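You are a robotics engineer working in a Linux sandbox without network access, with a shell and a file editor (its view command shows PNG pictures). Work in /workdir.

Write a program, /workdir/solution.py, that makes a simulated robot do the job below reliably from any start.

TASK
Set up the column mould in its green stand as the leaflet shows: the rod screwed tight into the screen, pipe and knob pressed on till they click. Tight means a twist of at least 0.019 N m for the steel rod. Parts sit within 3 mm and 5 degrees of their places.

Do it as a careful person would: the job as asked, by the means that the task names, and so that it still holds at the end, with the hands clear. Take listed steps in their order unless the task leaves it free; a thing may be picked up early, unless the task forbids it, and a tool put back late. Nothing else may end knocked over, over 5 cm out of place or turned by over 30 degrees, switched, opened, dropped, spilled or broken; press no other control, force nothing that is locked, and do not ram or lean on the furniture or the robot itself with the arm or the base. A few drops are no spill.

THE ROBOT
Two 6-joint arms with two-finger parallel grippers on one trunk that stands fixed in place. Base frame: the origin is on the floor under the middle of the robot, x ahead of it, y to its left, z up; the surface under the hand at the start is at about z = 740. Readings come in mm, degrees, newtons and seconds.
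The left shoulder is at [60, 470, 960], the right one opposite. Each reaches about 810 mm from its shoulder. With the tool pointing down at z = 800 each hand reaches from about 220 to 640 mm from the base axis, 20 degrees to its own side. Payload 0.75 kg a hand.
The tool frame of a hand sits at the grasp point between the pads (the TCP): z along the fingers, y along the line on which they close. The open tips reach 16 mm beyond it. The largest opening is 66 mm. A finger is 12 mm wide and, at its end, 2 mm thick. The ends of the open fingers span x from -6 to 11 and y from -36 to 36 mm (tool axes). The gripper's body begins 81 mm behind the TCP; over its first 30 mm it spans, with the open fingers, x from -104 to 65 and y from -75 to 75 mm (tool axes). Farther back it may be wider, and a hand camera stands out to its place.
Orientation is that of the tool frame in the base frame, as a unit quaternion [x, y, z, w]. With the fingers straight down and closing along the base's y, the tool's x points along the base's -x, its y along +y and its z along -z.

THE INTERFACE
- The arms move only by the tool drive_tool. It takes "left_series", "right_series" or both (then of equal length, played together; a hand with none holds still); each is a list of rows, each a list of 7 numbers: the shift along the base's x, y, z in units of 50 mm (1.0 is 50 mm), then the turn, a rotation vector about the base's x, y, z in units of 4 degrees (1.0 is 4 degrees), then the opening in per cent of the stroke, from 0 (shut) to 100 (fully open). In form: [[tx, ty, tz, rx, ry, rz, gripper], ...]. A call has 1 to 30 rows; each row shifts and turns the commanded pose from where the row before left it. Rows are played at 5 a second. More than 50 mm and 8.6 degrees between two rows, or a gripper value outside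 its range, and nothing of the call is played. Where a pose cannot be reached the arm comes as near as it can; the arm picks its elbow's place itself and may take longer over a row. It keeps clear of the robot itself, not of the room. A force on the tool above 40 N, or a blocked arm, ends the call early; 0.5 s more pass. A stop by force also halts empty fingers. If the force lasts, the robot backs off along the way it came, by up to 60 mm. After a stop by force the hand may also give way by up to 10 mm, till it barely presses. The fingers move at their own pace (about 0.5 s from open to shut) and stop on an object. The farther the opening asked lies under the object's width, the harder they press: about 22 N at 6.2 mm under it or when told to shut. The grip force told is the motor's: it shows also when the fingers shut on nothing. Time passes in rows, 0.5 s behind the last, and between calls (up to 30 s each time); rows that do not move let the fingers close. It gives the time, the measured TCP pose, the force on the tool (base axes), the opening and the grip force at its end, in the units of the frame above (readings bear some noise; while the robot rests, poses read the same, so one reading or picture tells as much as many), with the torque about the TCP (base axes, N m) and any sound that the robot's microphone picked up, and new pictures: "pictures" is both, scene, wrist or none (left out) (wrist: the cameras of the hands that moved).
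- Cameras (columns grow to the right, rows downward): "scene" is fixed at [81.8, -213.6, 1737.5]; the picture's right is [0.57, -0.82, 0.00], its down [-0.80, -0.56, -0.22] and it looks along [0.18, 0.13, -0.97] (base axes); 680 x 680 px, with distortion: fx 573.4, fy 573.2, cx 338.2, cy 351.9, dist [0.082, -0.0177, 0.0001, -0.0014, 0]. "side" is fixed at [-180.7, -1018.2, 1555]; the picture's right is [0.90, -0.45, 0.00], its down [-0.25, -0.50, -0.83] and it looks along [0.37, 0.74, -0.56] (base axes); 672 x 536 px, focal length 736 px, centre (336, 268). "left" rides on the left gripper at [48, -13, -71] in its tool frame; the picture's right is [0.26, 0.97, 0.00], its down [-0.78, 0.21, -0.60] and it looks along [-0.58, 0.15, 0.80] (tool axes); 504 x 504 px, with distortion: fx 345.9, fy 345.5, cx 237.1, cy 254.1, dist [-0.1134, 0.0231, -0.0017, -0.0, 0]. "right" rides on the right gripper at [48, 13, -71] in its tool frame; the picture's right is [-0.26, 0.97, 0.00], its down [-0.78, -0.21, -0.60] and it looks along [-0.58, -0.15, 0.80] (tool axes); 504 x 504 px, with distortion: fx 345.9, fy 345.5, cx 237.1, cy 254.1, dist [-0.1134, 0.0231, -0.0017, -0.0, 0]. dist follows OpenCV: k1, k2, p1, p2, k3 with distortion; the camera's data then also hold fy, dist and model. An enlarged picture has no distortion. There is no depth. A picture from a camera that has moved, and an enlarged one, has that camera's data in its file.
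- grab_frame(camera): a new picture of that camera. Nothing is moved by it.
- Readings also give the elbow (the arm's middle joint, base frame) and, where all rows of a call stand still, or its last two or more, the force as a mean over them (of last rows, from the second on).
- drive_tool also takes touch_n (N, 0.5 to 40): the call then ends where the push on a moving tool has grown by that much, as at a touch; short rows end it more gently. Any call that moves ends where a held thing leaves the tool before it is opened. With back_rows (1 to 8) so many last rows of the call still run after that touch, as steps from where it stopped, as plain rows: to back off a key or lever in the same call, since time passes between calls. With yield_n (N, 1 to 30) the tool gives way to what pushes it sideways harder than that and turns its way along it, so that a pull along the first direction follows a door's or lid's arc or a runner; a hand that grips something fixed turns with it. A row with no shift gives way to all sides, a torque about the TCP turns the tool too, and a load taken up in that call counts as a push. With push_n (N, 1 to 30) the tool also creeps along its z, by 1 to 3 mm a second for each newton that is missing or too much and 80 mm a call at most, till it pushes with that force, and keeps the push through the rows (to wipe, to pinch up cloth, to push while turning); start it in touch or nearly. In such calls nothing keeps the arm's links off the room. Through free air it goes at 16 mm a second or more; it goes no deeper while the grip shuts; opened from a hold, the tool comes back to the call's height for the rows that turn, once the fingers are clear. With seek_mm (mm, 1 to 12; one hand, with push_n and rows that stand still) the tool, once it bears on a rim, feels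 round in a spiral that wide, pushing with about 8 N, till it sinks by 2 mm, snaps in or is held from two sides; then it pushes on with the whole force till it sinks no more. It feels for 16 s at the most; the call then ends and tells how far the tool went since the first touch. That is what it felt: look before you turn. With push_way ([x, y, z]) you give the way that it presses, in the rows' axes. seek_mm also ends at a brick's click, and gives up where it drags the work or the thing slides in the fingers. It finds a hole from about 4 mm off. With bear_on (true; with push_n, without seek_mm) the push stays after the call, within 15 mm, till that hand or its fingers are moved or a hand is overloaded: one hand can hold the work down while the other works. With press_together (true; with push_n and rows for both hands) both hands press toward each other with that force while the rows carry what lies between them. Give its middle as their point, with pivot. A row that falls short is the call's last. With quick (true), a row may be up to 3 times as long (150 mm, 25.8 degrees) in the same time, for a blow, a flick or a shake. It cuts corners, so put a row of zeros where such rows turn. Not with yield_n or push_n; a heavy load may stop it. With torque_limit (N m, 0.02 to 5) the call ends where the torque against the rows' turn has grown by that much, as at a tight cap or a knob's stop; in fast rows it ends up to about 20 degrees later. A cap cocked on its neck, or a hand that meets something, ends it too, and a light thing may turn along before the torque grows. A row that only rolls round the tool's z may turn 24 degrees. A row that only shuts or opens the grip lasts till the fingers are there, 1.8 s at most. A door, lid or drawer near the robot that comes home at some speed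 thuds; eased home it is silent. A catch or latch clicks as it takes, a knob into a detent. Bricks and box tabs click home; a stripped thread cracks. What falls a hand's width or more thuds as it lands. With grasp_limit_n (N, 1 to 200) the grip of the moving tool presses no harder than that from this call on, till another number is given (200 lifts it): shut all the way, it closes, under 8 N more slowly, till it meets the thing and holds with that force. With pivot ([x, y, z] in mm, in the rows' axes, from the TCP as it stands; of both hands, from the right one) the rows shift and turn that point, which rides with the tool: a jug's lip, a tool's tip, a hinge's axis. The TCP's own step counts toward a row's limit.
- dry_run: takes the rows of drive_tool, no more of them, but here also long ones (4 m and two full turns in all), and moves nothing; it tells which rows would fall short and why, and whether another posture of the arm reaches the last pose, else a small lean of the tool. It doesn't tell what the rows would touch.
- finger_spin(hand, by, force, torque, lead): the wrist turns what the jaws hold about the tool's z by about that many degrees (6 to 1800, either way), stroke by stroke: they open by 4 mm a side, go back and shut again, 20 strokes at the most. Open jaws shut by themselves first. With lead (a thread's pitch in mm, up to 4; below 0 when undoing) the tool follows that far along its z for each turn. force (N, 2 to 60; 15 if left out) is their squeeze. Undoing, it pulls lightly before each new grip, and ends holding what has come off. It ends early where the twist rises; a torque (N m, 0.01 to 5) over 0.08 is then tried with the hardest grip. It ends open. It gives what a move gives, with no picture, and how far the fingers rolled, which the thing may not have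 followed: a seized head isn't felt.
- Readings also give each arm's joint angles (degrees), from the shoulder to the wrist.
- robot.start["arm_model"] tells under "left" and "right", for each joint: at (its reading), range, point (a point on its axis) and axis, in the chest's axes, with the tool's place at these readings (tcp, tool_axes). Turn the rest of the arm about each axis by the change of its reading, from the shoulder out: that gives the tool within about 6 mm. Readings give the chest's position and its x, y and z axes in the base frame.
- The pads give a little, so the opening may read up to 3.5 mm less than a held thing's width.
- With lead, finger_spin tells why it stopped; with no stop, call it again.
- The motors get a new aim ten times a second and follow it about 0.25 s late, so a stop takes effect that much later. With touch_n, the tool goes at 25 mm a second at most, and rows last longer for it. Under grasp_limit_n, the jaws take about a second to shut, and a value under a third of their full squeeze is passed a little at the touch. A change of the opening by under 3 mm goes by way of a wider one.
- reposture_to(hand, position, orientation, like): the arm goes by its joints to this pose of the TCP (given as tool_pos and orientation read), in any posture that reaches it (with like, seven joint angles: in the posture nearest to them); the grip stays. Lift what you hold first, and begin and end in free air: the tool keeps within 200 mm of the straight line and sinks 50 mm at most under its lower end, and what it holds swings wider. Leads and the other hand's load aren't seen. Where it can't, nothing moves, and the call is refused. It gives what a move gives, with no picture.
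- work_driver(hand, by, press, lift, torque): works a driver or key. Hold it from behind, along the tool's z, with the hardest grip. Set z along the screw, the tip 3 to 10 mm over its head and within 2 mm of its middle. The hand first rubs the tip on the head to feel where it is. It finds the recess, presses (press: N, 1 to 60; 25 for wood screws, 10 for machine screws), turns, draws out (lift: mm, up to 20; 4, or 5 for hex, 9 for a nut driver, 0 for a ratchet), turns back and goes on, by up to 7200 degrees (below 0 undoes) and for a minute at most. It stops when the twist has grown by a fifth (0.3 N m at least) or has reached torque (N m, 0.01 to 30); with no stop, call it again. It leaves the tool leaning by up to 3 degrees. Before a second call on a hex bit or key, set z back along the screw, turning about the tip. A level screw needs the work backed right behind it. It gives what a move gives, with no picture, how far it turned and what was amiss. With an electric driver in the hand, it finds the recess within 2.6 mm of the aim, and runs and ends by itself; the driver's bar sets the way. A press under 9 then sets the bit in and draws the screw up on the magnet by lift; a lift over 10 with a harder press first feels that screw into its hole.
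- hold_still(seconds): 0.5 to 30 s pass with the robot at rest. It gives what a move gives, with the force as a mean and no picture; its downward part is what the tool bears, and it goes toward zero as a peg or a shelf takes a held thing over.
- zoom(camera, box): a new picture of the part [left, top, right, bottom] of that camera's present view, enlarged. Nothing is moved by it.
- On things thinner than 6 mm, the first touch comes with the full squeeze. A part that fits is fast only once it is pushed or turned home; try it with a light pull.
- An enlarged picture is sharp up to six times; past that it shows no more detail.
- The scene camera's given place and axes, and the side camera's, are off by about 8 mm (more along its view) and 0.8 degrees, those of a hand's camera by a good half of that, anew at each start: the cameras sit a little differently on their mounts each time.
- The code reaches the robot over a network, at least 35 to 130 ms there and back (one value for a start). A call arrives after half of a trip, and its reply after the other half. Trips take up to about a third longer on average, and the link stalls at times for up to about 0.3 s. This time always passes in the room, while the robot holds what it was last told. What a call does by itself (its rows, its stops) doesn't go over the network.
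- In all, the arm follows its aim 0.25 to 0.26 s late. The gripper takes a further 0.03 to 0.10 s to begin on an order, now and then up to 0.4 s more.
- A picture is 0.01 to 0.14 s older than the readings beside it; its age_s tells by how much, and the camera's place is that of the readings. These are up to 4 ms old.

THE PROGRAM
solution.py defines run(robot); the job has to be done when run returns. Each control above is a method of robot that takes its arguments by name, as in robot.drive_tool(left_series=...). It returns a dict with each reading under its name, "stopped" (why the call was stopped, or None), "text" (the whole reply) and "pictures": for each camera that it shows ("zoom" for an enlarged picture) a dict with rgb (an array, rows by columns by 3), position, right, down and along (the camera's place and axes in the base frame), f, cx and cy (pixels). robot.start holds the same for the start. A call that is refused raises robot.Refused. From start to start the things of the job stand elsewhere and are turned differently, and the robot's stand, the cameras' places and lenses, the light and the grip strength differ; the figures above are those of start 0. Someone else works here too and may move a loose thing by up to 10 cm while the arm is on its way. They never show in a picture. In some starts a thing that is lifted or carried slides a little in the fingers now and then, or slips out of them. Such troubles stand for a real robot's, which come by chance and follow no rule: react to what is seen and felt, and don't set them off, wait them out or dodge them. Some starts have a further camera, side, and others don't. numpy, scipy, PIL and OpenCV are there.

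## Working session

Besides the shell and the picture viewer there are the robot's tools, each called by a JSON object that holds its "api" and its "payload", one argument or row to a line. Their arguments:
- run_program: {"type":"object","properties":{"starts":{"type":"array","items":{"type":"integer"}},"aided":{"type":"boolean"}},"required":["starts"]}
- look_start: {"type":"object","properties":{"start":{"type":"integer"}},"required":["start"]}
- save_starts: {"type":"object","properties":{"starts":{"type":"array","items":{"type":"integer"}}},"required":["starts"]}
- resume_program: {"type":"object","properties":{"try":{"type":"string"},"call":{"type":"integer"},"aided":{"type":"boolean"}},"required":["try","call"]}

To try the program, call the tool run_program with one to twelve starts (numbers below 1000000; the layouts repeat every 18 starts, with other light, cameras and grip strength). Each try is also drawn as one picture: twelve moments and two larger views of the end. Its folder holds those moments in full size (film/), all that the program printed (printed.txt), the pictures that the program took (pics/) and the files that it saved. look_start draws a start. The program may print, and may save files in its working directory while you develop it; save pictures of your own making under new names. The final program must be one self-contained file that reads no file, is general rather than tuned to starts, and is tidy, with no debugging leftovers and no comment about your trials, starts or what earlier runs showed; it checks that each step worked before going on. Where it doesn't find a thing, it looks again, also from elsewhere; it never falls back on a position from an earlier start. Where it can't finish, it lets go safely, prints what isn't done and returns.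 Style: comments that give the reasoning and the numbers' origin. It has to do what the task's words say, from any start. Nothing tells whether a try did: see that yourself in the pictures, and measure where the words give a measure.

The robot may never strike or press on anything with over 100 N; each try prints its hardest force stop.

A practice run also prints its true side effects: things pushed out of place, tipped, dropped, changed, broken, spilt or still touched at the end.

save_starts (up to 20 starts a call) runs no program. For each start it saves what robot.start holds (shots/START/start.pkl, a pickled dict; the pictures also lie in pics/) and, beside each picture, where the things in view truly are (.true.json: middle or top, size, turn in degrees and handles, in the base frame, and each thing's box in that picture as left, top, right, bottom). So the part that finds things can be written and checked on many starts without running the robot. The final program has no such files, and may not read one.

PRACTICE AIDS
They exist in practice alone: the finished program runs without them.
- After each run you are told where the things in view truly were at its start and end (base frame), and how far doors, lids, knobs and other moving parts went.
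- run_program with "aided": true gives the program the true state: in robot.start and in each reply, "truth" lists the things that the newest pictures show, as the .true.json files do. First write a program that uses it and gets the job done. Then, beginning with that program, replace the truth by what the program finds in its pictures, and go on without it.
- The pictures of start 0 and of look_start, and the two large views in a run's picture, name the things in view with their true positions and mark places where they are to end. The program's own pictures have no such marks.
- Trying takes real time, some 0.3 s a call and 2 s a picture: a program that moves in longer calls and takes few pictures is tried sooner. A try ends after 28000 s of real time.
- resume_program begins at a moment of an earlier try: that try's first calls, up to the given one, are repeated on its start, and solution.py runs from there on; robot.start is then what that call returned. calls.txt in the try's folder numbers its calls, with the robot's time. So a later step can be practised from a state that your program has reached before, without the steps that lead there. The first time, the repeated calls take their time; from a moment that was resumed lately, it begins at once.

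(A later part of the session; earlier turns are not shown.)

```bash
cd /workdir; cat src/a_head.py src/b_vision.py
```

```text
"""Sets up the column mould in its stand, in the order of the leaflet."""
import re
from dataclasses import dataclass

import cv2
import numpy as np
from scipy.spatial.transform import Rotation

TABLE = 740.0
UP = np.array([0.0, 0.0, 1.0])

# Every part is a solid of revolution. These are the half sections as (radius, height over the
# foot) in mm, counter-clockwise, measured on enlarged pictures of the kit.
SECTIONS = {
    "stand": [[(0, 0), (69.3, 0), (70, 0.7), (70, 6.8), (69.4, 8), (68, 9.1), (40, 15), (36, 23.6),
               (35.2, 24), (31.5, 24), (30, 22.5), (30, 14), (0, 14)]],
    "cup": [[(0, 0), (28.3, 0), (29.3, 1), (29.3, 26), (27.5, 26), (26.3, 24.8), (26.3, 4), (0, 4)]],
    "screen": [[(0, 0), (22.25, 0), (22.25, 4), (7.9, 4), (7.9, 22), (3.4, 22), (3.4, 8), (0, 8)]],
    "rod": [[(0, 0), (2.1, 0), (3, 1.5), (3, 5), (4, 5), (4, 173.9), (2.9, 175), (0, 175)]],
    "pipe": [[(23, 0), (25, 0), (26, 1), (26, 109), (25, 110), (23, 110)]],
    "guide": [[(27.5, 0), (29.3, 0), (29.3, 19.9), (29, 20.6), (28.2, 20.9), (20.9, 20.9), (19.9, 19.9),
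               (19.9, 10), (26.3, 10), (26.3, 1.2)],
              [(5.9, 10), (8.5, 10), (8.5, 12.9), (4.75, 12.9), (4.75, 11.2)]],
    "collar": [[(16.5, 0), (19.6, 0), (19.6, 10), (29.5, 26.4), (29.5, 39.5), (26.9, 39.5), (26.9, 26.4),
                (16.5, 10)]],
    "knob": [[(0, 0), (11, 0), (11, 8), (14, 9), (14, 18.2), (13.5, 20.1), (12.1, 21.5), (10.2, 22), (0, 22)]],
    "holder": [[(4.55, 16), (18, 16), (16.2, 46.3), (15.6, 47.5), (14.5, 48), (4.55, 48)]],
}
SECTIONS = {name: [np.array(s, float) for s in loops] for name, loops in SECTIONS.items()}
# The leaflet's order, with the height of each part's foot in the finished mould.
SEATS = {"stand": 0, "cup": 14, "screen": 18, "rod": 35, "pipe": 18, "guide": 118, "collar": 131, "knob": 199}
ORDER = list(SEATS)
# The mould as far as it is built is a solid of revolution too.
SECTIONS |= {"mould to " + last: [s + (0, SEATS[name]) for name in ORDER[:i + 1] for s in SECTIONS[name]]
             for i, last in enumerate(ORDER)}
RADIUS = {name: np.vstack(loops)[:, 0].max() for name, loops in SECTIONS.items()}
HEIGHT = {name: np.vstack(loops)[:, 1].max() for name, loops in SECTIONS.items()}


class Trouble(Exception):
    """A step did not work."""


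# ---------------------------------------------------------------- geometry

def unit(v):
    v = np.asarray(v, float)
    return v / np.maximum(np.linalg.norm(v, axis=-1, keepdims=True), 1e-12)


def norm(v):
    return np.linalg.norm(v, axis=-1)


def turn(degrees):
    """Rotation matrix of a rotation vector."""
    return Rotation.from_rotvec(degrees, degrees=True).as_matrix()


def turn_of(matrix):
    return Rotation.from_matrix(matrix).as_rotvec(degrees=True)


def angle(a, b):
    return np.degrees(np.arctan2(norm(np.cross(a, b)), np.dot(a, b)))


def swing(a, b):
    """The least rotation that takes direction a to direction b."""
    return turn(unit(np.cross(a, b)) * angle(a, b))


def basis(axis):
    """Rows: two directions across the axis, then the axis."""
    u = unit(np.cross([0, 1, 0] if abs(axis[1]) < 0.9 else [1, 0, 0], axis))
    return np.array([u, np.cross(axis, u), axis])


def heading(v):
    return np.degrees(np.arctan2(v[1], v[0]))


def level(degrees):
    return np.array([np.cos(np.radians(degrees)), np.sin(np.radians(degrees)), 0.0])


def downward(yaw, lean=0.0):
    """Tool axes with the fingers down, leaning so that they point toward the heading yaw."""
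    return turn(UP * yaw) @ turn([0, -lean, 0]) @ np.diag([-1.0, 1.0, -1.0])


@dataclass(frozen=True, eq=False)
class Body:
    """A part with the middle of its foot and the direction of its axis."""
    name: str
    foot: np.ndarray
    axis: np.ndarray

    def at(self, height):
        return self.foot + height * self.axis

    def moved(self, shift, rotation=np.eye(3)):
        return Body(self.name, rotation @ self.foot + shift, rotation @ self.axis)

    def turned(self, degrees, point):
        rotation = turn(degrees)
        return self.moved(point - rotation @ point, rotation)

    def surface(self, margin=0.0):
        """Points on a cylinder round the part."""
        ring = np.array([level(a) for a in range(0, 360, 20)]) @ basis(self.axis) * (RADIUS[self.name] + margin)
        return np.vstack([ring + self.at(h) for h in np.linspace(0, HEIGHT[self.name], 4)])

    def motions(self, points, height):
        """How points of the part move for a mm of each shift, and a degree of each tilt about that height."""
        axes = basis(self.axis)
        return [*axes, *(np.radians(np.cross(a, points - self.at(height))) for a in axes[:2])]

    def offset(self, point):
        """A point's vector from the axis, and its height over the foot."""
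        height = (point - self.foot) @ self.axis
        return point - self.at(height), height


# ---------------------------------------------------------------- pictures

class View:
    """A picture with its camera's model."""

    def __init__(self, picture):
        self.rgb = np.ascontiguousarray(picture["rgb"], np.uint8)
        self.pos = np.array(picture["position"], float)
        self.axes = Rotation.from_matrix([picture[k] for k in ("right", "down", "along")]).as_matrix()
        self.f = np.array([picture["f"], picture.get("fy", picture["f"])], float)
        self.centre = np.array([picture["cx"], picture["cy"]]) - 0.5
        self.dist = np.array(picture.get("dist", np.zeros(5)), float)
        self.size = np.array(self.rgb.shape[1::-1])
        self.smooth = cv2.GaussianBlur(self.rgb.astype(np.float32), (0, 0), 0.7)
        self.blind = np.zeros(self.rgb.shape[:2], np.uint8)

    def project(self, points):
        local = (np.asarray(points, float) - self.pos) @ self.axes.T
        depth = np.maximum(local[..., 2], 1.0)
        x, y = local[..., 0] / depth, local[..., 1] / depth
        k1, k2, p1, p2, k3 = self.dist
        r2 = np.minimum(x * x + y * y, 2.0)  # the lens model only holds within the picture
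        k = 1 + r2 * (k1 + r2 * (k2 + r2 * k3))
        bent = [x * k + 2 * p1 * x * y + p2 * (r2 + 2 * x * x), y * k + p1 * (r2 + 2 * y * y) + 2 * p2 * x * y]
        return np.stack(bent, -1) * self.f + self.centre

    def ray(self, pixels):
        flat = (np.asarray(pixels, float) - self.centre) / self.f
        straight = cv2.undistortPoints(flat.reshape(-1, 1, 2), np.eye(3), self.dist).reshape(flat.shape)
        return unit(np.concatenate([straight, np.ones(flat.shape[:-1] + (1,))], -1) @ self.axes)

    def on_level(self, pixels, z):
        ray = self.ray(pixels)
        return self.pos + ray * (z - self.pos[2]) / np.minimum(ray[..., 2:], -0.01)

    def scale(self, point):
        """Pixels to the millimetre at a point."""
        return self.f[0] / max((point - self.pos) @ self.axes[2], 20.0)

    def sample(self, image, pixels):
        at = np.rint(np.clip(pixels, 0, self.size - 1)).astype(int)
        return image[at[..., 1], at[..., 0]]

    def shows(self, pixels):
        inside = ((pixels > 3) & (pixels < self.size - 4)).all(-1)
        return inside & (self.sample(self.blind, pixels) == 0)

    def normals(self, points, tangents):
        """Where edge points lie in the picture, and the edges' normals there."""
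        pixels = self.project(points)
        return pixels, unit(self.project(points + 0.1 * tangents) - pixels)[:, ::-1] * [1, -1]

    def effects(self, points, tangents, motions):
        """How far (px) each motion takes each edge point across its edge."""
        pixels, normals = self.normals(points, tangents)
        return np.stack([((self.project(points + 1e-3 * m) - pixels) * normals).sum(1) * 1e3 for m in motions], 1)

    def edges_along(self, pixels, normals, reach):
        """Along each normal: how far off (px) the clearest colour steps lie, and how clear (0 to 1)."""
        steps = np.arange(-reach - 3.5, reach + 3.51, 0.5)
        line = 0
        for aside in (-2, 0, 2):
            start = pixels + aside * normals[:, ::-1] * [1, -1]
            at = (start[:, None] + steps[:, None] * normals[:, None]).astype(np.float32)
            line = line + cv2.remap(self.smooth, at[..., 0], at[..., 1], cv2.INTER_CUBIC,
                                    borderMode=cv2.BORDER_REPLICATE) / 3
        slope = norm(line[:, 2:] - line[:, :-2])
        before, here, after = slope[:, 5:-7], slope[:, 6:-6], slope[:, 7:-5]
        # An edge stands out from the slope 3 px away, a shadow does not; grain reaches 2 grey levels.
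        rise = np.maximum(here - np.minimum(slope[:, :-12], slope[:, 12:]) - 2, 0) * (here >= after) * (here > before)
        vertex = np.clip(0.25 * (before - after) / np.minimum(before - 2 * here + after, -1e-6), -0.25, 0.25)
        best = np.argsort(-rise, 1)[:, :2 + reach // 4]
        return np.take_along_axis(steps[7:-7] + vertex, best, 1), np.take_along_axis(rise / (rise + 4), best, 1)

    def likely_shifts(self, points, tangents, slack, depth_slack, count=3):
        """The shifts, within the slack (mm), that best lay a set of edge points on edges."""
        middle = points.mean(0)
        scale, sight = self.scale(middle), unit(middle - self.pos)
        pixels, normals = self.normals(points, tangents)
        step = max(1.5, slack * scale / 16)
        soft = cv2.GaussianBlur(np.sqrt(self.smooth), (0, 0), 0.8 * step)  # the root lifts dark edges
        du, dv = (cv2.Sobel(soft, -1, *order) * step for order in ((1, 0), (0, 1)))
        side = np.arange(-np.ceil(slack * scale / step), slack * scale / step + 1) * step / scale
        across = np.stack(np.meshgrid(side, side), -1).reshape(-1, 2) @ self.axes[:2]
        growth = norm(self.project(points + sight) - pixels).mean()
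        layers = int(min(6, np.ceil(depth_slack * growth / step)))
        shifts = np.vstack([across + d * sight for d in np.linspace(-depth_slack, depth_slack, 2 * layers + 1)])
        at = self.project(points + shifts[:, None])
        du, dv = self.sample(du, at), self.sample(dv, at)
        normals = normals.astype(np.float32)
        over = norm(du * normals[:, :1] + dv * normals[:, 1:])
        along = norm(du * normals[:, 1:] - dv * normals[:, :1])
        score = ((over - along) / (over + along + 4) * self.shows(at)).sum(1)
        found = []
        for _ in range(count):
            best = score.argmax()
            found.append(shifts[best])
            score[norm(at[:, ::8] - at[best, ::8]).mean(1) < 2.5 * step] = -np.inf
        return found


def section_edges(section, eye):
    """Edge points of a solid of revolution seen from eye, in its own axes.

    Gives points, tangents and whether each is an outline (one face turned to the eye and one away)
    rather than a crease, which only shows by its shading.
    """
    along = np.roll(section, -1, 0) - section
    way = unit(along)
    around = (np.arange(96) + 0.5) * 2 * np.pi / 96
    far, bearing = np.hypot(*eye[:2]), np.arctan2(eye[1], eye[0])
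    facing = (way[:, 1:] * (far * np.cos(around - bearing) - section[:, :1])
              - way[:, :1] * (eye[2] - section[:, 1:])) > 0
    rows = []
    for i, (r, h) in enumerate(section):
        bend = np.degrees(np.arctan2(way[i - 1, 0] * way[i, 1] - way[i - 1, 1] * way[i, 0], way[i - 1] @ way[i]))
        outline = (facing[i] != facing[i - 1]) & (bend > 0)
        keep = (outline | (facing[i] & facing[i - 1] & (abs(bend) > 35))) & (r > 0)
        c, s = np.cos(around[keep]), np.sin(around[keep])
        rows.append(np.c_[r * c, r * s, h + 0 * c, -s, c, 0 * c, outline[keep]])
        if way[i, 1] > 0.1 and norm(along[i]) > 3:
            graze = (r + way[i, 0] / way[i, 1] * (eye[2] - h)) / max(far, 1e-6)
            count = int(norm(along[i]))
            rs, hs = (section[i] + (np.arange(count)[:, None] + 0.5) / count * along[i]).T
            for sign in (1, -1) if abs(graze) < 1 else ():
                c, s = np.cos(bearing + sign * np.arccos(graze)), np.sin(bearing + sign * np.arccos(graze))
                rest = np.tile([way[i, 0] * c, way[i, 0] * s, way[i, 1], 1], (count, 1))
                rows.append(np.c_[rs * c, rs * s, hs, rest])
    rows = np.vstack(rows)
    return rows[:, :3], rows[:, 3:6], rows[:, 6] > 0


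def hides(body, eye, points):
    """Which of the points the body hides from the eye."""
    axes = basis(body.axis)
    p = (points - body.foot) @ axes.T
    length, d = norm(eye - points), unit(eye - points) @ axes.T
    hit = np.zeros(len(p), bool)
    for section in SECTIONS[body.name]:
        for (r0, h0), (r1, h1) in zip(section, np.roll(section, -1, 0)):
            if h0 == h1:
                t = (h0 - p[:, 2]) / (d[:, 2] + 1e-12)
                r = norm(p[:, :2] + t[:, None] * d[:, :2])
                hit |= (t > 0.6) & (t < length) & ((r - r0) * (r - r1) < 0)
            elif max(r0, r1) > 0:
                k = (r1 - r0) / (h1 - h0)
                r = r0 + k * (p[:, 2] - h0)
                a = (d[:, :2] ** 2).sum(1) - (k * d[:, 2]) ** 2 + 1e-12
                b = (p[:, :2] * d[:, :2]).sum(1) - k * d[:, 2] * r
                square = b * b - a * ((p[:, :2] ** 2).sum(1) - r * r)
                for sign in (1, -1):
                    t = (sign * np.sqrt(np.maximum(square, 0)) - b) / a
                    h = p[:, 2] + t * d[:, 2]
                    hit |= (square > 1e-3) & (t > 0.6) & (t < length) & ((h - h0) * (h - h1) < 0)
    return hit


def visible_edges(view, body, others):
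    axes = basis(body.axis)
    eye = axes @ (view.pos - body.foot)
    points, tangents, outline = map(np.concatenate, zip(*(section_edges(s, eye) for s in SECTIONS[body.name])))
    # The screen's boss is a hexagon: good for hiding things, but not round.
    keep = (body.name != "screen") | (np.abs(norm(points[:, :2]) - 7.9) > 0.1)
    points, tangents = points @ axes + body.foot, tangents @ axes
    pixels = view.project(points)
    keep &= view.shows(pixels)
    # One point for each 4 px of edge, so that near and far count by their size in the picture.
    keep[1:] &= np.diff(np.cumsum(norm(np.diff(pixels, axis=0))) // 4, prepend=-1) > 0
    for solid in (body, *others):
        keep[keep] = ~hides(solid, view.pos, points[keep])
    return points[keep], tangents[keep], outline[keep]


def edge_step(view, points, tangents, weights, motions, reach, trust, expected):
    """The amounts of some motions that best lay edge points on the picture's edges within reach (px).

    trust (1 / spread) and expected tell what is known of the amounts beforehand. Rims have several
    edges side by side, so robust least squares start from many guesses. Also gives each point's match.
    """
    offsets, clear = view.edges_along(*view.normals(points, tangents), reach)
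    effect, prior = view.effects(points, tangents, motions), np.diag(trust ** 2)
    weights = weights * min(1, 50 / weights.sum())  # neighbouring points err together
    scatter = np.linalg.cholesky(np.linalg.inv(effect.T @ effect / len(points) / (reach / 4) ** 2 + prior))
    steps = np.random.default_rng(0).normal(size=(1 + 5 * (reach - 2), len(trust))) @ scatter.T
    steps[0] = 0
    for spread in np.geomspace(max(reach / 3, 1), 0.8, 7):
        miss = offsets - (steps @ effect.T)[..., None]
        match = clear / (1 + (miss / spread) ** 2)
        aims, match = offsets[np.arange(len(points)), match.argmax(2)], match.max(2)
        weighted = effect.T * (weights * match ** 2)[:, None]
        steps = np.linalg.solve(weighted @ effect + prior, weighted @ aims[..., None] + (prior @ expected)[:, None])[..., 0]
    best = np.argmax(match @ weights - norm((steps - expected) * trust) ** 2)
    return steps[best], match[best]


def first_guesses(view, guess, others, pivot, slack, height, tilt):
    """Yields the guess, upright and then tilted each way, shifted to where it meets most edges."""
    u, v, _ = basis(guess.axis)
    for way in (0 * u, u, -u, v, -v) if tilt > 1 else (0 * u,):
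        body = guess.turned(tilt * way, guess.at(pivot))
        points, tangents, outline = visible_edges(view, body, others)
        some = np.flatnonzero(outline)[::max(1, outline.sum() // 70)]
        if len(some):
            yield from map(body.moved, view.likely_shifts(points[some], tangents[some], slack, height))


def fit(view, guess, others=(), slack=4.0, height=None, tilt=3.0):
    """Fits a part's edges to a picture. Gives the body and the share of its outline that matched.

    slack and height (mm) and tilt (degrees) say how far off the guess may be; others may hide it.
    """
    height = slack if height is None else height
    trust = 1 / np.array([slack, slack, height, tilt, tilt])
    points, _, outline = visible_edges(view, guess, others)
    least = max(12, outline.sum() / 2)  # a pose that hides most of the outline would match too easily
    if outline.sum() < least:
        return guess, 0.0
    pivot = guess.offset(points[outline].mean(0))[1]
    best, best_score, best_share = guess, 0, 0.0
    for count, body in enumerate(first_guesses(view, guess, others, pivot, slack, height, tilt), 1):
        for reach in (14, 8, 4, 2):
            points, tangents, outline = visible_edges(view, body, others)
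            if outline.sum() < least:
                break
            axes, middle, weights = basis(body.axis), body.at(pivot), np.where(outline, 1.0, 0.2)
            back = np.r_[axes @ (guess.at(pivot) - middle), axes[:2] @ np.degrees(np.cross(body.axis, guess.axis))]
            step, match = edge_step(view, points, tangents, weights, body.motions(points, pivot), reach, trust, back)
            body = body.turned(step[3:] @ axes[:2], middle).moved(step[:3] @ axes)
        else:
            score = np.average(match, weights=weights) - 0.01 * norm(back * trust) ** 2
            if score > best_score:
                best, best_score, best_share = body, score, np.mean(match[outline] > 0.15)
        if count % 3 == 0 and best_share > 0.95 - 0.015 * count:
            break
    return best, best_share


def doubt(view, body, others):
    """The variance (square mm) that a fit would leave in the place of the body's top.

    Errors of neighbouring edge points go together, so each is taken to be as bad as 2 px.
    """
    points, tangents, outline = visible_edges(view, body, others)
    effect = view.effects(points, tangents, body.motions(points, HEIGHT[body.name]))[outline] / 2
    return np.trace(np.linalg.inv(effect.T @ effect + np.diag([0.02, 0.02, 0.02, 0.3, 0.3]))[:3, :3])
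```

```bash
cd /workdir; cat src/c_arm.py
```

```text
# ---------------------------------------------------------------- the arms

# A hand camera's nominal place and axes in the right tool's frame (the left is its mirror image).
CAMERA_PLACE = np.array([48.05, 12.83, -70.83])
CAMERA_AXES = np.array([[-0.2562, 0.9666, 0.0004], [-0.7758, -0.2054, -0.5966], [-0.5766, -0.1531, 0.8026]])
# The three straight edges that outline a finger in that camera: (x, distance outward from the pad, z).
FINGER_EDGES = np.array([[(8.40, 3.42, 14), (17.51, 21.83, -30)],
                         [(-0.5, 0, 16.42), (6.5, 0, 16.66)],
                         [(-2.74, 0.22, 14), (-21.96, 5.52, -40)]])
# A box round a finger, likewise: corners at the tip, then at the root.
FINGER_HULL = np.array([[(8, 0, 16.6), (8, 2.5, 16.6), (-2, 2.5, 16.6), (-2, 0, 16.6)],
                        [(23.7, 7.5, -60), (23.7, 34.4, -60), (-29, 34.4, -60), (-29, 7.5, -60)]])
# Balls (x, y, z, radius) round a finger, and round the rail, camera, camera housing and motor.
FINGER_BALLS = np.array([(3, 3, 8, 8), (2, 10, -20, 17), (0, 17, -55, 26.0)])
HAND_BALLS = np.array([(0, 50, -108, 30), (0, -50, -108, 30), (48, 13, -76, 20), (-76, 0, -108, 32),
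                       (-35, 0, -112, 30), (0, 0, -112, 34), (0, 0, -150, 42.0)])
STROKE = 66.0
LINK, HAND = 303.0, 200.0  # upper arm or forearm, and wrist to TCP, from the arm model
JOINTS = [0, 1, 3, 4, 5, 6]  # the third of the seven readings is a dummy
SHOULDER = 1
# Measured by creeping each joint to and fro: how far (degrees) its aim must lead it before
# friction gives way, and its motor's torque (N m) for each degree of lead.
PLAY = np.array([0.13, 1.0, 0.22, 0.1, 0.14, 0.12])
STIFFNESS = np.array([4.0, 2.3, 10.0, 1.2, 2.8, 0.6])


class Arm:
    """One arm with its camera.

    The hand truly lies some millimetres and degrees from where it is read. So whatever it works on
    is measured with its own camera, and its tilt is corrected by things that stand upright.
    """

    def __init__(self, robot, side):
        self.robot, self.side = robot, side
        start = robot.start
        model, chest = start["arm_model"][side], np.array(start["chest position"])
        self.zero = np.array(model["at"])[JOINTS]
        self.limits = np.array(model["range"])[JOINTS]
        self.pivots = np.array(model["point"])[JOINTS] + chest
        self.hinges = unit(np.array(model["axis"])[JOINTS])
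        self.zero_pos = np.array(model["tcp"]) + chest
        self.zero_rot = Rotation.from_matrix(np.transpose(model["tool_axes"])).as_matrix()
        self.shoulder = self.pivots[SHOULDER]
        self.aim = np.zeros(6)  # the commanded pose, as joint angles
        self.skew = np.eye(3)   # turns the tool's axes as read into the true ones
        self.clicked = False
        self.read(start)
        self.rebase(self.q)
        self.load = None        # the held part, in the tool frame
        self.grip = STROKE
        self.sign = 1 if side == "right" else -1
        mirror = np.diag([1, self.sign, 1])
        self.camera_place = mirror @ CAMERA_PLACE
        self.camera_axes = np.diag([self.sign, 1, 1]) @ Rotation.from_matrix(CAMERA_AXES).as_matrix() @ mirror

    def read(self, reply):
        self.reply = reply
        self.pos = np.array(reply[self.side + "_tool_pos"], float)
        self.rot = self.skew @ Rotation.from_quat(reply[self.side + "_orientation"]).as_matrix()
        self.clicked |= bool(re.search("heard.*(snap|click)", reply["text"]))
        self.width = reply[self.side + "_width"]
        self.q = self.solve(self.pos, self.rot, np.array(reply[self.side + "_joint angles"])[JOINTS])
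        # The force reading stands for the first three motors' torques (as if it acted at the wrist),
        # the torque reading for the last three. That tells how far each motor's aim leads its joint.
        jacobian = self.jacobian([0, 0, -HAND])
        self.lead = -np.r_[reply[self.side + "_ft_force"] @ np.degrees(jacobian[:3, :3]) / 1000,
                           reply[self.side + "_torque"] @ self.skew.T @ jacobian[3:, 3:]] / STIFFNESS
        self.sag = self.aim - self.q - self.lead

    def rebase(self, aim):
        """Corrects the record of the commanded pose."""
        self.aim, self.sag = aim, self.sag + aim - self.aim

    def forward(self, q):
        """Tool position, axes and Jacobian (mm and degrees for each degree) at joint angles q."""
        rot, shift, hinges, pivots = np.eye(3), np.zeros(3), [], []
        for hinge, pivot, step in zip(self.hinges, self.pivots, turn(self.hinges * (q - self.zero)[:, None])):
            hinges.append(rot @ hinge)
            pivots.append(rot @ pivot + shift)
            shift = shift + rot @ (pivot - step @ pivot)
            rot = rot @ step
        pos = rot @ self.zero_pos + shift
        jacobian = np.c_[np.radians(np.cross(hinges, pos - np.array(pivots))), hinges @ self.skew.T].T
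        return pos, self.skew @ rot @ self.zero_rot, jacobian

    def jacobian(self, point):
        """The present Jacobian of a point that rides with the tool."""
        jacobian = self.forward(self.q)[2]
        jacobian[:3] += np.radians(np.cross(jacobian[3:].T, self.rot @ point)).T
        return jacobian

    def push(self):
        """The least force (N) with which the tool presses down: the shoulder's, less its friction."""
        return 1000 * (STIFFNESS * (self.lead - PLAY))[SHOULDER] / norm((self.pos - self.shoulder)[:2])

    def solve(self, pos, rot, q):
        for _ in range(30):
            p, r, jacobian = self.forward(q)
            error = np.r_[pos - p, turn_of(rot @ r.T)]
            if np.abs(error).max() < 0.005:
                break
            step = np.linalg.solve(jacobian.T @ jacobian + 1e-3 * np.eye(6), jacobian.T @ error)
            q = q + step * min(1, 15 / np.abs(step).max())
        return q

    def drive(self, aims):
        """Plays a list of joint aims as rows; a leap is split so as to keep within a row's limits."""
        rows = []
        pos, rot, _ = self.forward(self.aim)
        for aim in aims:
            p, r, _ = self.forward(aim)
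            shift, spin = p - pos, self.skew.T @ turn_of(r @ rot.T)
            count = int(max(norm(shift) / 48, norm(spin) / 8.4)) + 1
            row = [*(shift / 50 / count), *(spin / 4 / count), np.clip(100 * self.grip / STROKE, 0, 100)]
            rows += [[float(v) for v in row]] * count
            pos, rot = p, r
        self.aim = aims[-1]
        for i in range(0, len(rows), 30):
            self.read(self.robot.drive_tool(**{self.side + "_series": rows[i:i + 30]}))
            if self.reply["stopped"]:
                self.rebase(self.q)
                raise Trouble(self.reply["stopped"])

    def follow(self, poses, pace=25.0):
        """Goes straight from pose to pose at pace mm a row, each joint's aim leading it by its play."""
        q, lead, aims = self.q, self.lead, []
        for (start, start_rot), (pos, rot) in zip([(self.pos, self.rot)] + poses, poses):
            shift, spin = pos - start, turn_of(rot @ start_rot.T)
            count = int(max(norm(shift) / pace, norm(spin) / 7)) + 1
            for share in np.arange(1, count + 1) / count:
                last, q = q, self.solve(start + share * shift, turn(share * spin) @ start_rot, q)
                lead = np.clip(lead + 4 * PLAY * (q - last), -PLAY, PLAY)
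                aims.append(q + self.sag + lead)
        self.drive(aims + aims[-1:])

    def move(self, pos, rot=None, pace=25.0):
        self.follow([(pos, self.rot if rot is None else rot)], pace)

    def links(self, pos, rot):
        """Where elbow and wrist are at a tool pose."""
        wrist = pos - HAND * rot[:, 2]
        way, span = unit(wrist - self.shoulder), norm(wrist - self.shoulder)
        rise = np.sqrt(max(LINK ** 2 - span ** 2 / 4, 0))
        return (self.shoulder + wrist) / 2 + rise * unit(UP - way * way[2]), wrist

    def strain(self, pos, rot):
        """0 for an easy pose, 1 for an awkward one; it soars toward a straight elbow or wrist."""
        elbow, wrist = self.links(pos, rot)
        span, forearm = norm(wrist - self.shoulder), unit(wrist - elbow)
        bend = np.degrees(np.arcsin(-rot[:, 2] @ unit(UP - forearm * forearm[2])))
        return max(span - 470, 0) ** 2 / 80 ** 2 + max(span - 580, 0) + max(25 - bend, 0) ** 3 / 10 ** 3

    def balls(self, pos, rot, width):
        """Balls (x, y, z, radius) that cover hand, forearm and load at a tool pose."""
        fingers = FINGER_BALLS + [0, width / 2, 0, 0]
        balls = [HAND_BALLS * [1, self.sign, 1, 1], fingers, fingers * [1, -1, 1, 1]]
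        if self.load:
            radius, height = RADIUS[self.load.name], HEIGHT[self.load.name]
            balls += [[*self.load.at(h), radius] for h in np.arange(min(radius, height) * 0.7, height, 20)]
        balls = np.vstack(balls)
        balls[:, :3] = balls[:, :3] @ rot.T + pos
        return np.vstack([balls, np.c_[np.linspace(*self.links(pos, rot), 7), np.full(7, 45)]])

    def nudge(self, held, line, down=0.0, press=0.0, roll=0.0):
        """One small step that steers a body (tool frame) toward another's axis by the readings.

        It also goes down (mm), presses harder (N) and rolls clockwise (degrees). Each call scatters
        by some 0.4 mm and tilts come late and by jumps, so only a share of the error is taken out.
        """
        body = self.from_tool(held)
        foot = body.foot - 0.5 * line.offset(body.foot)[0] - down * line.axis
        rot = turn(-roll * line.axis) @ turn(0.25 * turn_of(swing(body.axis, line.axis))) @ self.rot
        step = self.solve(foot - rot @ held.foot, rot, self.q) - self.q
        step[:3] -= (press * np.degrees(line.axis @ self.jacobian(held.foot)[:3]) / 1000 / STIFFNESS)[:3]
        self.drive(list(self.aim + np.linspace(0, step, 2 + int(abs(roll) / 8))[1:]))

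    def feed(self, held, line, height, force=3.0, step=2.0):
        """Lowers a body (tool frame) along another's axis; gives its last height over that one's foot.

        It ends at the height asked, at a click, or pressing with that force (N). Only a steady
        descent keeps the joints' friction on one side, so all exact placing is done this way.
        """
        now, gone = line.offset(self.from_tool(held).foot)[1], step * (self.push() < 1)
        self.clicked = False
        for _ in range(90):
            if now < height + 0.5 or self.clicked or (self.push() > force and gone < 0.25 * step):
                break
            # What the tool fell short by in the last step is asked for as force: 0.5 N a mm.
            ahead = min(step, now - height)
            gone = min(gone, ahead)
            self.nudge(held, line, gone, press=0.5 * (ahead - gone) * (self.push() < force))
            last, now = now, line.offset(self.from_tool(held).foot)[1]
            gone = np.clip(0.4 * gone + 0.6 * (last - now), 0, step)
        return now

    def roll_to(self, degrees):
        """Turns the last joint alone."""
        aim = np.r_[self.aim[:5], degrees]
        self.drive(list(np.linspace(self.aim, aim, 2 + int(abs(degrees - self.aim[5]) / 8.3))[1:]))

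    def true_roll(self):
        """Makes the tool roll without wobble.

        The commanded pose is never told, and the record of it is a degree or so askew. In the tool's
        frame that error stays the same all the way round, while the sag averages out.
        """
        for way in (1, -1):
            errors = []
            for degrees in (-135, -45, 45, 135):
                self.roll_to(way * degrees)
                pos, rot, _ = self.forward(self.aim)
                errors.append(turn_of(rot.T @ self.rot))
            self.rebase(self.solve(pos, rot @ turn(np.mean(errors, 0)), self.aim))

    def set_grip(self, width):
        self.grip = width
        self.drive([self.aim] * 3)

    def to_tool(self, body):
        return body.moved(-self.rot.T @ self.pos, self.rot.T)

    def from_tool(self, body):
        return body.moved(self.pos, self.rot)

    def upright(self, rot):
        """The tool axes nearest to rot at which the load is upright."""
        return swing(rot @ self.load.axis, UP) @ rot

    def holding_at(self, point, rot):
        """The pose, near the axes rot, at which the load stands upright on a point."""
        rot = self.upright(rot)
        return point - rot @ self.load.foot, rot

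    def level_by(self, body):
        """Corrects the tool's tilt by a part that is known to stand upright; gives that part anew."""
        seen, fix = self.to_tool(body), swing(body.axis, UP)
        self.skew, self.rot = fix @ self.skew, fix @ self.rot
        return self.from_tool(seen)

    def view(self, picture, pose=None):
        """A hand picture with its calibrated place at a tool pose, blind where the fingers are."""
        view, (pos, rot) = View(picture), pose or (self.pos, self.rot)
        view.pos, view.axes = pos + rot @ self.camera_place, self.camera_axes @ rot.T
        for side in (1, -1):
            slices = (np.linspace(*FINGER_HULL, 8) + [0, self.width / 2, 0]) * [1, side, 1]
            pixels = np.clip(view.project(slices @ rot.T + pos), -2e4, 2e4).astype(np.int32)
            for i in range(7):
                cv2.fillConvexPoly(view.blind, cv2.convexHull(pixels[i:i + 2].reshape(-1, 2)), 1)
        view.blind = cv2.dilate(view.blind, np.ones((2 * int(view.f[0] / 85) + 1,) * 2, np.uint8))
        return view

    def look(self):
        self.picture = self.robot.grab_frame(camera=self.side)["pictures"][self.side]
        return self.view(self.picture)

    def look_closely(self, *bodies):
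        """An enlarged picture that frames these parts."""
        wide = self.view(self.picture)
        points = np.vstack([b.surface(margin=6) for b in bodies])
        pixels = np.clip(wide.project(points), 0, wide.size)
        half = np.clip(np.ptp(pixels, axis=0).max() / 2, wide.size[0] / 12, wide.size[0] / 2)
        middle = np.clip((pixels.min(0) + pixels.max(0)) / 2, half, wide.size - half)
        box = [int(v) for v in (*(middle - half), *(middle + half))]
        return self.view(self.robot.zoom(camera=self.side, box=box)["pictures"]["zoom"])

    def calibrate(self):
        """Finds how the camera sits on its mount from the outlines of the open fingers."""
        view = self.look()
        view.pos, view.axes, view.blind[:] = self.camera_place, self.camera_axes, 0
        lines = [(edge + [0, self.width / 2, 0]) * [1, side, 1] for edge in FINGER_EDGES for side in (1, -1)]
        points = np.vstack([np.linspace(a, b, 20) for a, b in lines])
        tangents = np.repeat([unit(b - a) for a, b in lines], 20, 0)
        seen = view.shows(view.project(points))
        view.pos = view.pos - view.likely_shifts(points[seen], tangents[seen], 11, 16, count=1)[0]
        twist = np.zeros(3)
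        for reach in (10, 6, 3, 2, 2):
            seen = view.shows(view.project(points))
            motions = [*np.eye(3), *(np.radians(np.cross(a, points - view.pos)) for a in np.eye(3))]
            step, match = edge_step(view, points, tangents, seen, motions, reach,
                                    np.repeat([0.02, 0.7], 3), np.r_[0, 0, 0, -twist])
            twist += step[3:]
            view.pos, view.axes = view.pos - step[:3], view.axes @ turn(step[3:])
        if np.mean(match[seen] > 0.15) < 0.75:
            return False
        self.camera_place, self.camera_axes = view.pos, view.axes
        return True
```

```bash
cd /workdir; cat src/d_find.py src/e_work.py
```

```text
# ---------------------------------------------------------------- finding things by colour

# Hue (degrees), how far it may stray, and least saturation, all relative to the grey of the table.
PAINTS = {"stand": (151, 25, 0.15), "screen": (32, 13, 0.55), "guide": (207, 20, 0.3),
          "collar": (53, 9, 0.6), "knob": (3, 14, 0.4), "holder": (39, 9, 0.28)}
# Half the width of what is sure to have that colour, and of all of it: the holder's foot is square.
FOOTPRINT = {name: (0.9 * r, r) for name, r in RADIUS.items()} | {"holder": (40, 64)}


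def grid(low, high, step):
    """Points on the table."""
    x, y = np.meshgrid(*(np.arange(a, b, step) for a, b in zip(low[:2], high[:2])), indexing="ij")
    return np.stack([x, y, np.full(x.shape, TABLE)], -1)


AREA_STEP = 5
AREA = grid((170, -600), (800, 600), AREA_STEP)  # all that the hands can reach in front of the robot
MIDDLE = grid((330, -300), (520, 300), 10)       # where most of what shows is sure to be table


class Colours:
    """A picture's colours relative to the table's, which takes out exposure and colour cast."""

    def __init__(self, view, table):
        self.view = view
        logs, pixels = np.log(view.smooth + 8), view.project(table.reshape(-1, 3))
        seen = view.shows(pixels)
        logs -= np.median(view.sample(logs, pixels[seen] if seen.any() else pixels), 0)
        red, yellow = logs @ [1, -0.5, -0.5], logs @ [0, 0.866, -0.866]
        self.light, self.saturation = logs.mean(-1), np.hypot(red, yellow)
        self.hue = np.degrees(np.arctan2(yellow, red))

    def spot(self, name, places):
        """Of these places, the one where the part's colour is best ringed by bare table, and how well."""
        view, places = self.view, places.reshape(-1, 1, 3)
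        ring = np.array([level(a) for a in range(0, 360, 15)])
        # The outline runs round the foot on the near side and round the top on the far side.
        rise = np.clip(0.5 + 2 * unit((places - view.pos) * [1, 1, 0])[:, 0] @ ring.T, 0, 1)[..., None]
        top = UP * (10 if name in ("stand", "holder", "screen") else HEIGHT[name])
        inner, outer = FOOTPRINT[name]
        on = view.project(places + inner * ring + top)
        off = view.project(np.hstack([places + (outer + gap) * ring + rise * top for gap in (10, 18)]))

        light = view.sample(self.light, off)
        ground = np.clip(np.median(light, 1, keepdims=True), -0.5, 0.3)
        bare = (np.abs(light - ground + 0.07) < 0.27) & (view.sample(self.saturation, off) < 0.15)
        spread = np.ones((2 * int(2.5 * view.scale(places.mean((0, 1))) + 0.8) + 1,) * 2, np.uint8)
        if name in PAINTS:
            hue, stray, saturation = PAINTS[name]
            mask = (np.abs((self.hue - hue + 180) % 360 - 180) < stray) & (self.saturation > saturation)
            painted = view.sample(cv2.dilate(mask.astype(np.uint8), spread), on)
        else:
            contrast = {"cup": -0.6, "pipe": 0.4}[name]
            extreme = view.sample(cv2.dilate(np.where(self.saturation < 0.2, self.light / contrast, -9), spread), on)
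            painted = extreme - ground / contrast > 1

        def share(good, pixels):
            seen = view.shows(pixels)
            return (good * seen).sum(1) / np.maximum(seen.sum(1), 0.6 * seen.shape[1])

        score = share(painted, on) ** 3 * share(bare, off) ** 1.5
        found = []
        while len(found) < 4 and score.max() > 0.2:
            away = norm(places[:, 0] - places[score.argmax(), 0])
            plateau = (score >= 0.9 * score.max()) & (away < 25)
            found.append((Body(name, places[plateau, 0].mean(0), UP), score.max()))
            score[away < outer + 20] = 0
        return found

    def find(self, name):
        """The part's rough place anywhere in the area, or None."""
        found, least = None, 0.4
        for body, score in self.spot(name, AREA):
            if name not in PAINTS:  # there is much else that is black or white, so the shape must match too
                body, share = fit(self.view, body, slack=8, height=3, tilt=0.5)
                score *= 1.8 * share ** 2
            if score > least:
                found, least = body, score
        return found

    def room(self, things):
        """For each point of the area: how far (mm) it is to what is neither table nor one of the things."""
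        view = self.view
        free = ((np.abs(self.light + 0.05) < 0.4) & (self.saturation < 0.15)).astype(np.uint8)
        for body in things:
            outline = body.surface(margin=FOOTPRINT[body.name][1] - RADIUS[body.name] + 15)
            cv2.fillConvexPoly(free, cv2.convexHull(view.project(outline).astype(np.int32)), 1)
        pixels = view.project(AREA)
        free = cv2.medianBlur(view.sample(free, pixels) * view.shows(pixels), 3)
        return cv2.distanceTransform(np.pad(free, 1), cv2.DIST_L2, 5)[1:-1, 1:-1] * AREA_STEP


# ---------------------------------------------------------------- handling

PINCH = np.array([3.0, 0.0, 11.0])       # where the pads bear, in the tool frame
OVERVIEW = np.array([-22.0, 0.0, 90.0])  # likewise a point that the camera sees with room all round
# For each part: the height over its foot at which it is pinched, and its width there.
GRIPS = {"stand": (21, 8), "cup": (18, 58.6), "screen": (15, 14), "rod": (155, 8), "pipe": (97, 52),
         "guide": (11, 58.6), "collar": (32, 59), "knob": (14, 28)}
# How far the hand may lean: beyond 50 degrees its camera meets the table. With the screen the
# fingers must fit in the cup, and with the pipe the palm must pass by the rod.
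LEANS = dict.fromkeys(GRIPS, range(0, 51, 5)) | {"screen": range(0, 31, 5), "rod": range(0, 21, 5),
                                                 "pipe": range(25, 51, 5)}
GOOD_MATCH = 0.62  # least share of a fitted outline that must lie on edges


def opening(name):
    return min(STROKE, GRIPS[name][1] + 26)


def measure(view, guess, others=(), **freedom):
    body, share = fit(view, guess, others, **freedom)
    if share < GOOD_MATCH:
        raise Trouble(f"the {guess.name} is not seen where it should be")
    return body


class Bench:
    """Both arms, and a rough map of what stands on the table."""

    def __init__(self, robot):
        self.robot = robot
        self.arms = self.left, self.right = Arm(robot, "left"), Arm(robot, "right")
        self.things = {}
        self.built = ["stand"]
        self.bias = np.zeros(3)  # what the scene camera's places are off by
        self.room = None

    # ---- the map

    def park(self, bearing=0):
        """Takes both hands to the sides, from where they hide nothing from the scene camera."""
        for arm in self.arms:
            pos = arm.shoulder + 260 * level(arm.sign * bearing) + 80 * UP
            if norm(arm.pos - pos) > 30:
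                self.travel(arm, pos, downward(arm.sign * bearing))

    def survey(self, wanted):
        """Renews the map. If the wanted thing does not show, the hands move and look too."""
        wanted = "holder" if wanted == "rod" else wanted
        for bearing in (0, 45, -30):
            self.park(bearing)
            scene = Colours(View(self.robot.grab_frame(camera="scene")["pictures"]["scene"]), MIDDLE)
            seen = {name: body for name in ["holder", *ORDER]
                    if name not in ["rod", *self.built[1:]] and (body := scene.find(name))}
            self.things |= {name: body.moved(self.bias) for name, body in seen.items()}
            self.room = scene.room(seen.values())
            for arm in self.arms:
                if wanted not in seen and (body := Colours(arm.look(), MIDDLE).find(wanted)):
                    self.things[wanted] = seen[wanted] = body
            if "holder" in seen and "rod" not in self.built:
                self.things["rod"] = Body("rod", self.things["holder"].at(16), UP)
            if wanted in seen:
                return
        raise Trouble(f"the {wanted} is not to be found")

    def mould(self):
        return Body("mould to " + self.built[-1], self.things["stand"].foot, UP)

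    def parts(self, mould):
        return {name: Body(name, mould.at(SEATS[name]), mould.axis) for name in self.built}

    def obstacles(self, but=()):
        """Upright cylinders (x, y, radius, top)."""
        rows = [(0, 0, 0, 0)]
        steps = {"stand": [(70, 12), (40, 24)], "holder": [(64, 16), (18, 48)]}
        for name, body in (self.things | (self.parts(self.mould()) if "stand" in self.things else {})).items():
            if name not in but:
                rows += [(*body.foot[:2], radius, body.foot[2] + height)
                         for radius, height in steps.get(name, [(RADIUS[name], HEIGHT[name])])]
        return np.array(rows)

    # ---- moving about

    def crowding(self, arm, pos, rot, width, obstacles):
        """0 where a pose leaves 35 mm of room, 1 at about 20 mm (the map's error), then soaring."""
        balls = arm.balls(pos, rot, width)[:, None]
        aside = norm(balls[..., :2] - obstacles[:, :2]) - obstacles[:, 2]
        gap = np.hypot(np.maximum(aside, 0), np.maximum(balls[..., 2] - obstacles[:, 3], 0)) - balls[..., 3]
        return (max(35 - gap.min(), 0) / 15) ** 4

    def stance(self, arm, body, lean, rise, but=()):
        """The cost and tool axes of the best yaw for pinching a part and rising with it."""
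        radial, obstacles, options = heading(body.foot - arm.shoulder), self.obstacles([body.name, *but]), []
        for yaw in range(-105, 106, 15):
            rot = downward(radial + yaw, lean)
            pos = body.at(GRIPS[body.name][0]) - rot @ PINCH
            cost = arm.strain(pos, rot) + 0.5 * arm.strain(pos + UP * rise, rot) + (yaw / 120) ** 2 + (lean / 40) ** 2
            cost += self.crowding(arm, pos, rot, opening(body.name), obstacles)
            cost += self.crowding(arm, body.at(HEIGHT[body.name]) - rot @ OVERVIEW, rot, STROKE, obstacles)
            options.append((cost, rot))
        return min(options, key=lambda option: option[0])

    def plan(self, start, goal, rise, but=(), arms=None):
        """The cost, arm and tool axes at both ends of the best way to carry a part."""
        options = []
        for arm in arms or self.arms:
            for lean in LEANS[start.name]:
                there, back = self.stance(arm, start, lean, 50), self.stance(arm, goal, lean, rise, but)
                options.append((there[0] + back[0], arm, there[1], back[1]))
        return min(options, key=lambda option: option[0])

    def travel(self, arm, pos, rot):
        """Goes to a pose in free air by the lowest and shortest way that is clear."""
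        def yaw(p, r):
            radial = heading(p - arm.shoulder)
            return radial + (heading(r[:, 1]) - 90 - radial + 180) % 360 - 180

        spin = UP * (yaw(pos, rot) - yaw(arm.pos, arm.rot))
        rest = turn_of(turn(-spin) @ rot @ arm.rot.T)
        shares = np.linspace(0, 1, 3 + int(max(norm(pos - arm.pos) / 30, norm(spin) / 20)))
        rots = [turn(s * spin) @ turn(s * rest) @ arm.rot for s in shares]
        side, obstacles, options = unit(np.cross(UP, pos - arm.pos)), self.obstacles(), []
        for top in min(pos[2], arm.pos[2]) + np.arange(0, 330, 40):
            for bulge in (0, 70, -70, 140, -140):
                path = []
                for s, r in zip(shares, rots):
                    p = arm.pos + s * (pos - arm.pos) + side * bulge * np.sin(np.pi * s)
                    p[2] = max(p[2], top)
                    wrist = p - HAND * r[:, 2] - arm.shoulder
                    p[:2] -= unit(wrist[:2]) * max(norm(wrist[:2]) - np.sqrt(max(590 ** 2 - wrist[2] ** 2, 0)), 0)
                    path.append((p, r))
                points = np.array([arm.pos, *(p for p, _ in path), pos])
                cost = norm(np.diff(points, axis=0)).sum() / 300 + np.maximum(200 - points[:, 0], 0).max() / 10
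                cost += sum(self.crowding(arm, p, r, arm.width, obstacles) + 0.1 * arm.strain(p, r) for p, r in path)
                options.append((cost, path))
        path = min(options, key=lambda option: option[0])[1]
        # The arm's sag changes with its reach, and is read anew after each leg.
        for end in range((len(path) - 1) % 6 + 1, len(path) + 1, 6):
            arm.follow(path[max(end - 6, 0):end], pace=32)
        arm.move(pos, rot)

    def viewpoint(self, arm, pos, rot, body, others=()):
        """The place near pos from which the camera best sees a body past fingers, load and others.

        The way back to pos adds an error of about 3 % of its length, as the tool's yaw is off too.
        """
        options, obstacles = [], self.obstacles([body.name, *self.built])
        for back in (0, 25, -25, 50, -50, 80, 110):
            for aside in (0, 45, -45):
                p = pos + back * unit(np.cross(UP, rot[:, 1])) + aside * rot[:, 1]
                hiding = [*others, arm.load.moved(p, rot)] if arm.load else others
                cost = doubt(arm.view(arm.picture, (p, rot)), body, hiding) + (0.03 * norm(p - pos)) ** 2
                options.append((cost + self.crowding(arm, p, rot, arm.width, obstacles) + 0.3 * arm.strain(p, rot), p))
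        return min(options, key=lambda option: option[0])[1]

    # ---- looking with a hand

    def sight(self, arm, view, name, others=()):
        """Finds a thing anew round its place on the map, as someone may have moved it by 10 cm."""
        place = self.things[name].foot
        near = grid(place - 130, place + 130, 4)
        guesses = [body for body, _ in Colours(view, near).spot(name, near)]
        if name == "stand":  # a load may hide its colour, but nothing else has its shape
            guesses = [self.mould().moved(body.foot - place) for body in [self.things[name], *guesses]]
        best, least = None, GOOD_MATCH
        for guess in guesses:
            body, share = fit(view, guess, others, slack=20, height=15)
            if share > least:
                best, least = body, share
            if share > 0.8:
                break
        if not best:
            raise Trouble(f"the {name} is not seen near its place")
        best = arm.level_by(best)
        self.things[name] = Body(name, np.r_[best.foot[:2], TABLE], UP)
        return best

    def overlook(self, arm, body, rot):
        """Takes the open hand to where it has a part in full view."""
        arm.grip = STROKE
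        self.travel(arm, body.at(HEIGHT[body.name]) - rot @ OVERVIEW, rot)

    def check_load(self, arm, view):
        """Measures how the load lies in the fingers: it may have slid, or swung about the pinch."""
        name, pinch, best, least = arm.load.name, arm.pos + arm.rot @ PINCH, None, GOOD_MATCH
        if arm.width < GRIPS[name][1] - 6:
            raise Trouble(f"the {name} slipped out of the fingers")
        for degrees in (0, 12, -12):
            body, share = fit(view, arm.from_tool(arm.load).turned(degrees * arm.rot[:, 1], pinch), slack=6)
            if share > least:
                best, least = body, share
            if share > 0.75:
                break
        if not best:
            raise Trouble(f"the {name} is not seen in the fingers")
        arm.load = arm.to_tool(best)

    # ---- taking and leaving

    def pinch(self, arm, body, height, aside=0.0):
        """Feeds the open fingers down to that height on a part, and shuts them."""
        jaws = Body(body.name, PINCH + [0, aside, 0], arm.rot.T @ body.axis)
        if arm.feed(jaws, body, height, step=4) > height + 4:
            raise Trouble(f"the fingers met something above the {body.name}")
        arm.set_grip(0)
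        if abs(arm.width + 1.5 - GRIPS[body.name][1]) > 4.5:  # the pads give by up to 3.5 mm
            raise Trouble(f"the fingers missed the {body.name}")

    def grasp(self, arm, body, rot, others=(), aside=0.0):
        """Comes down on a part that has been sighted, looks again and pinches it."""
        arm.grip = opening(body.name)
        arm.move(body.at(HEIGHT[body.name] + 18) - rot @ (PINCH + [0, aside, 0]), rot, pace=15)
        body = measure(arm.look_closely(body), body, others, slack=8)
        self.pinch(arm, body, GRIPS[body.name][0], aside)
        return body

    def pick(self, arm, name, rot):
        self.overlook(arm, self.things[name], rot)
        view = arm.look()
        if name == "rod":
            others = [self.sight(arm, view, "holder")]
            body = measure(arm.view(arm.picture), Body(name, others[0].at(16), UP), others, slack=8, height=5)
        else:
            others, body = [], self.sight(arm, view, name)
        arm.load = arm.to_tool(self.grasp(arm, body, rot, others))
        del self.things[name]
        arm.move(arm.pos + UP * (50 if name == "rod" else 25), pace=8)
        self.check_load(arm, arm.look_closely(arm.from_tool(arm.load)))

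    def release(self, arm, gap=26):
        """Stops pressing and opens by the gap."""
        arm.move(arm.pos)
        arm.set_grip(min(STROKE, arm.width + gap))
        arm.load = None

    def carry_over(self, arm, name, rot):
        """Brings the load over the stand or the holder, and gives that as the hand sees it."""
        base = self.mould() if name == "stand" else self.things[name]
        pos, rot = arm.holding_at(base.at(HEIGHT[base.name] + 25), rot)
        self.travel(arm, self.viewpoint(arm, pos, rot, base), rot)
        view = arm.look()
        self.check_load(arm, view)
        return self.sight(arm, view, name, [arm.from_tool(arm.load)])

    def put_down(self, arm, dislike=lambda places: 0):
        """Stands the load on a free place nearby, or the rod in its holder."""
        name, lean = arm.load.name, np.degrees(np.arctan2(-arm.load.axis[0], -arm.load.axis[2]))
        if name == "rod":
            rot = self.stance(arm, Body(name, self.things["holder"].at(16), UP), lean, 60)[1]
            spot = Body(name, self.carry_over(arm, "holder", rot).at(16), UP)
        else:
            places = (AREA + self.bias).reshape(-1, 3)
            gap = np.min([norm(places - b.foot) - FOOTPRINT[b.name][1] for b in self.things.values()], 0)
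            cost = (np.maximum(RADIUS[name] + 50 - self.room.ravel(), 0) / 12) ** 2 + dislike(places)
            cost += (np.maximum(RADIUS[name] + 130 - gap, 0) / 60) ** 4
            cost += (np.maximum(np.abs(norm((places - arm.shoulder)[:, :2]) - 400) - 100, 0) / 60) ** 2
            spot = Body(name, places[np.argmin(cost + norm(places - arm.pos) / 200)], UP)
            self.travel(arm, *arm.holding_at(spot.at(25), self.stance(arm, spot, lean, 50)[1]))
            self.check_load(arm, arm.look_closely(arm.from_tool(arm.load)))
        if arm.feed(arm.load, spot, -30, force=2, step=4) > 20:
            raise Trouble(f"the {name} could not be put down")
        self.release(arm)
        self.things[name] = spot
        arm.move(arm.pos + UP * 50, pace=10)
```

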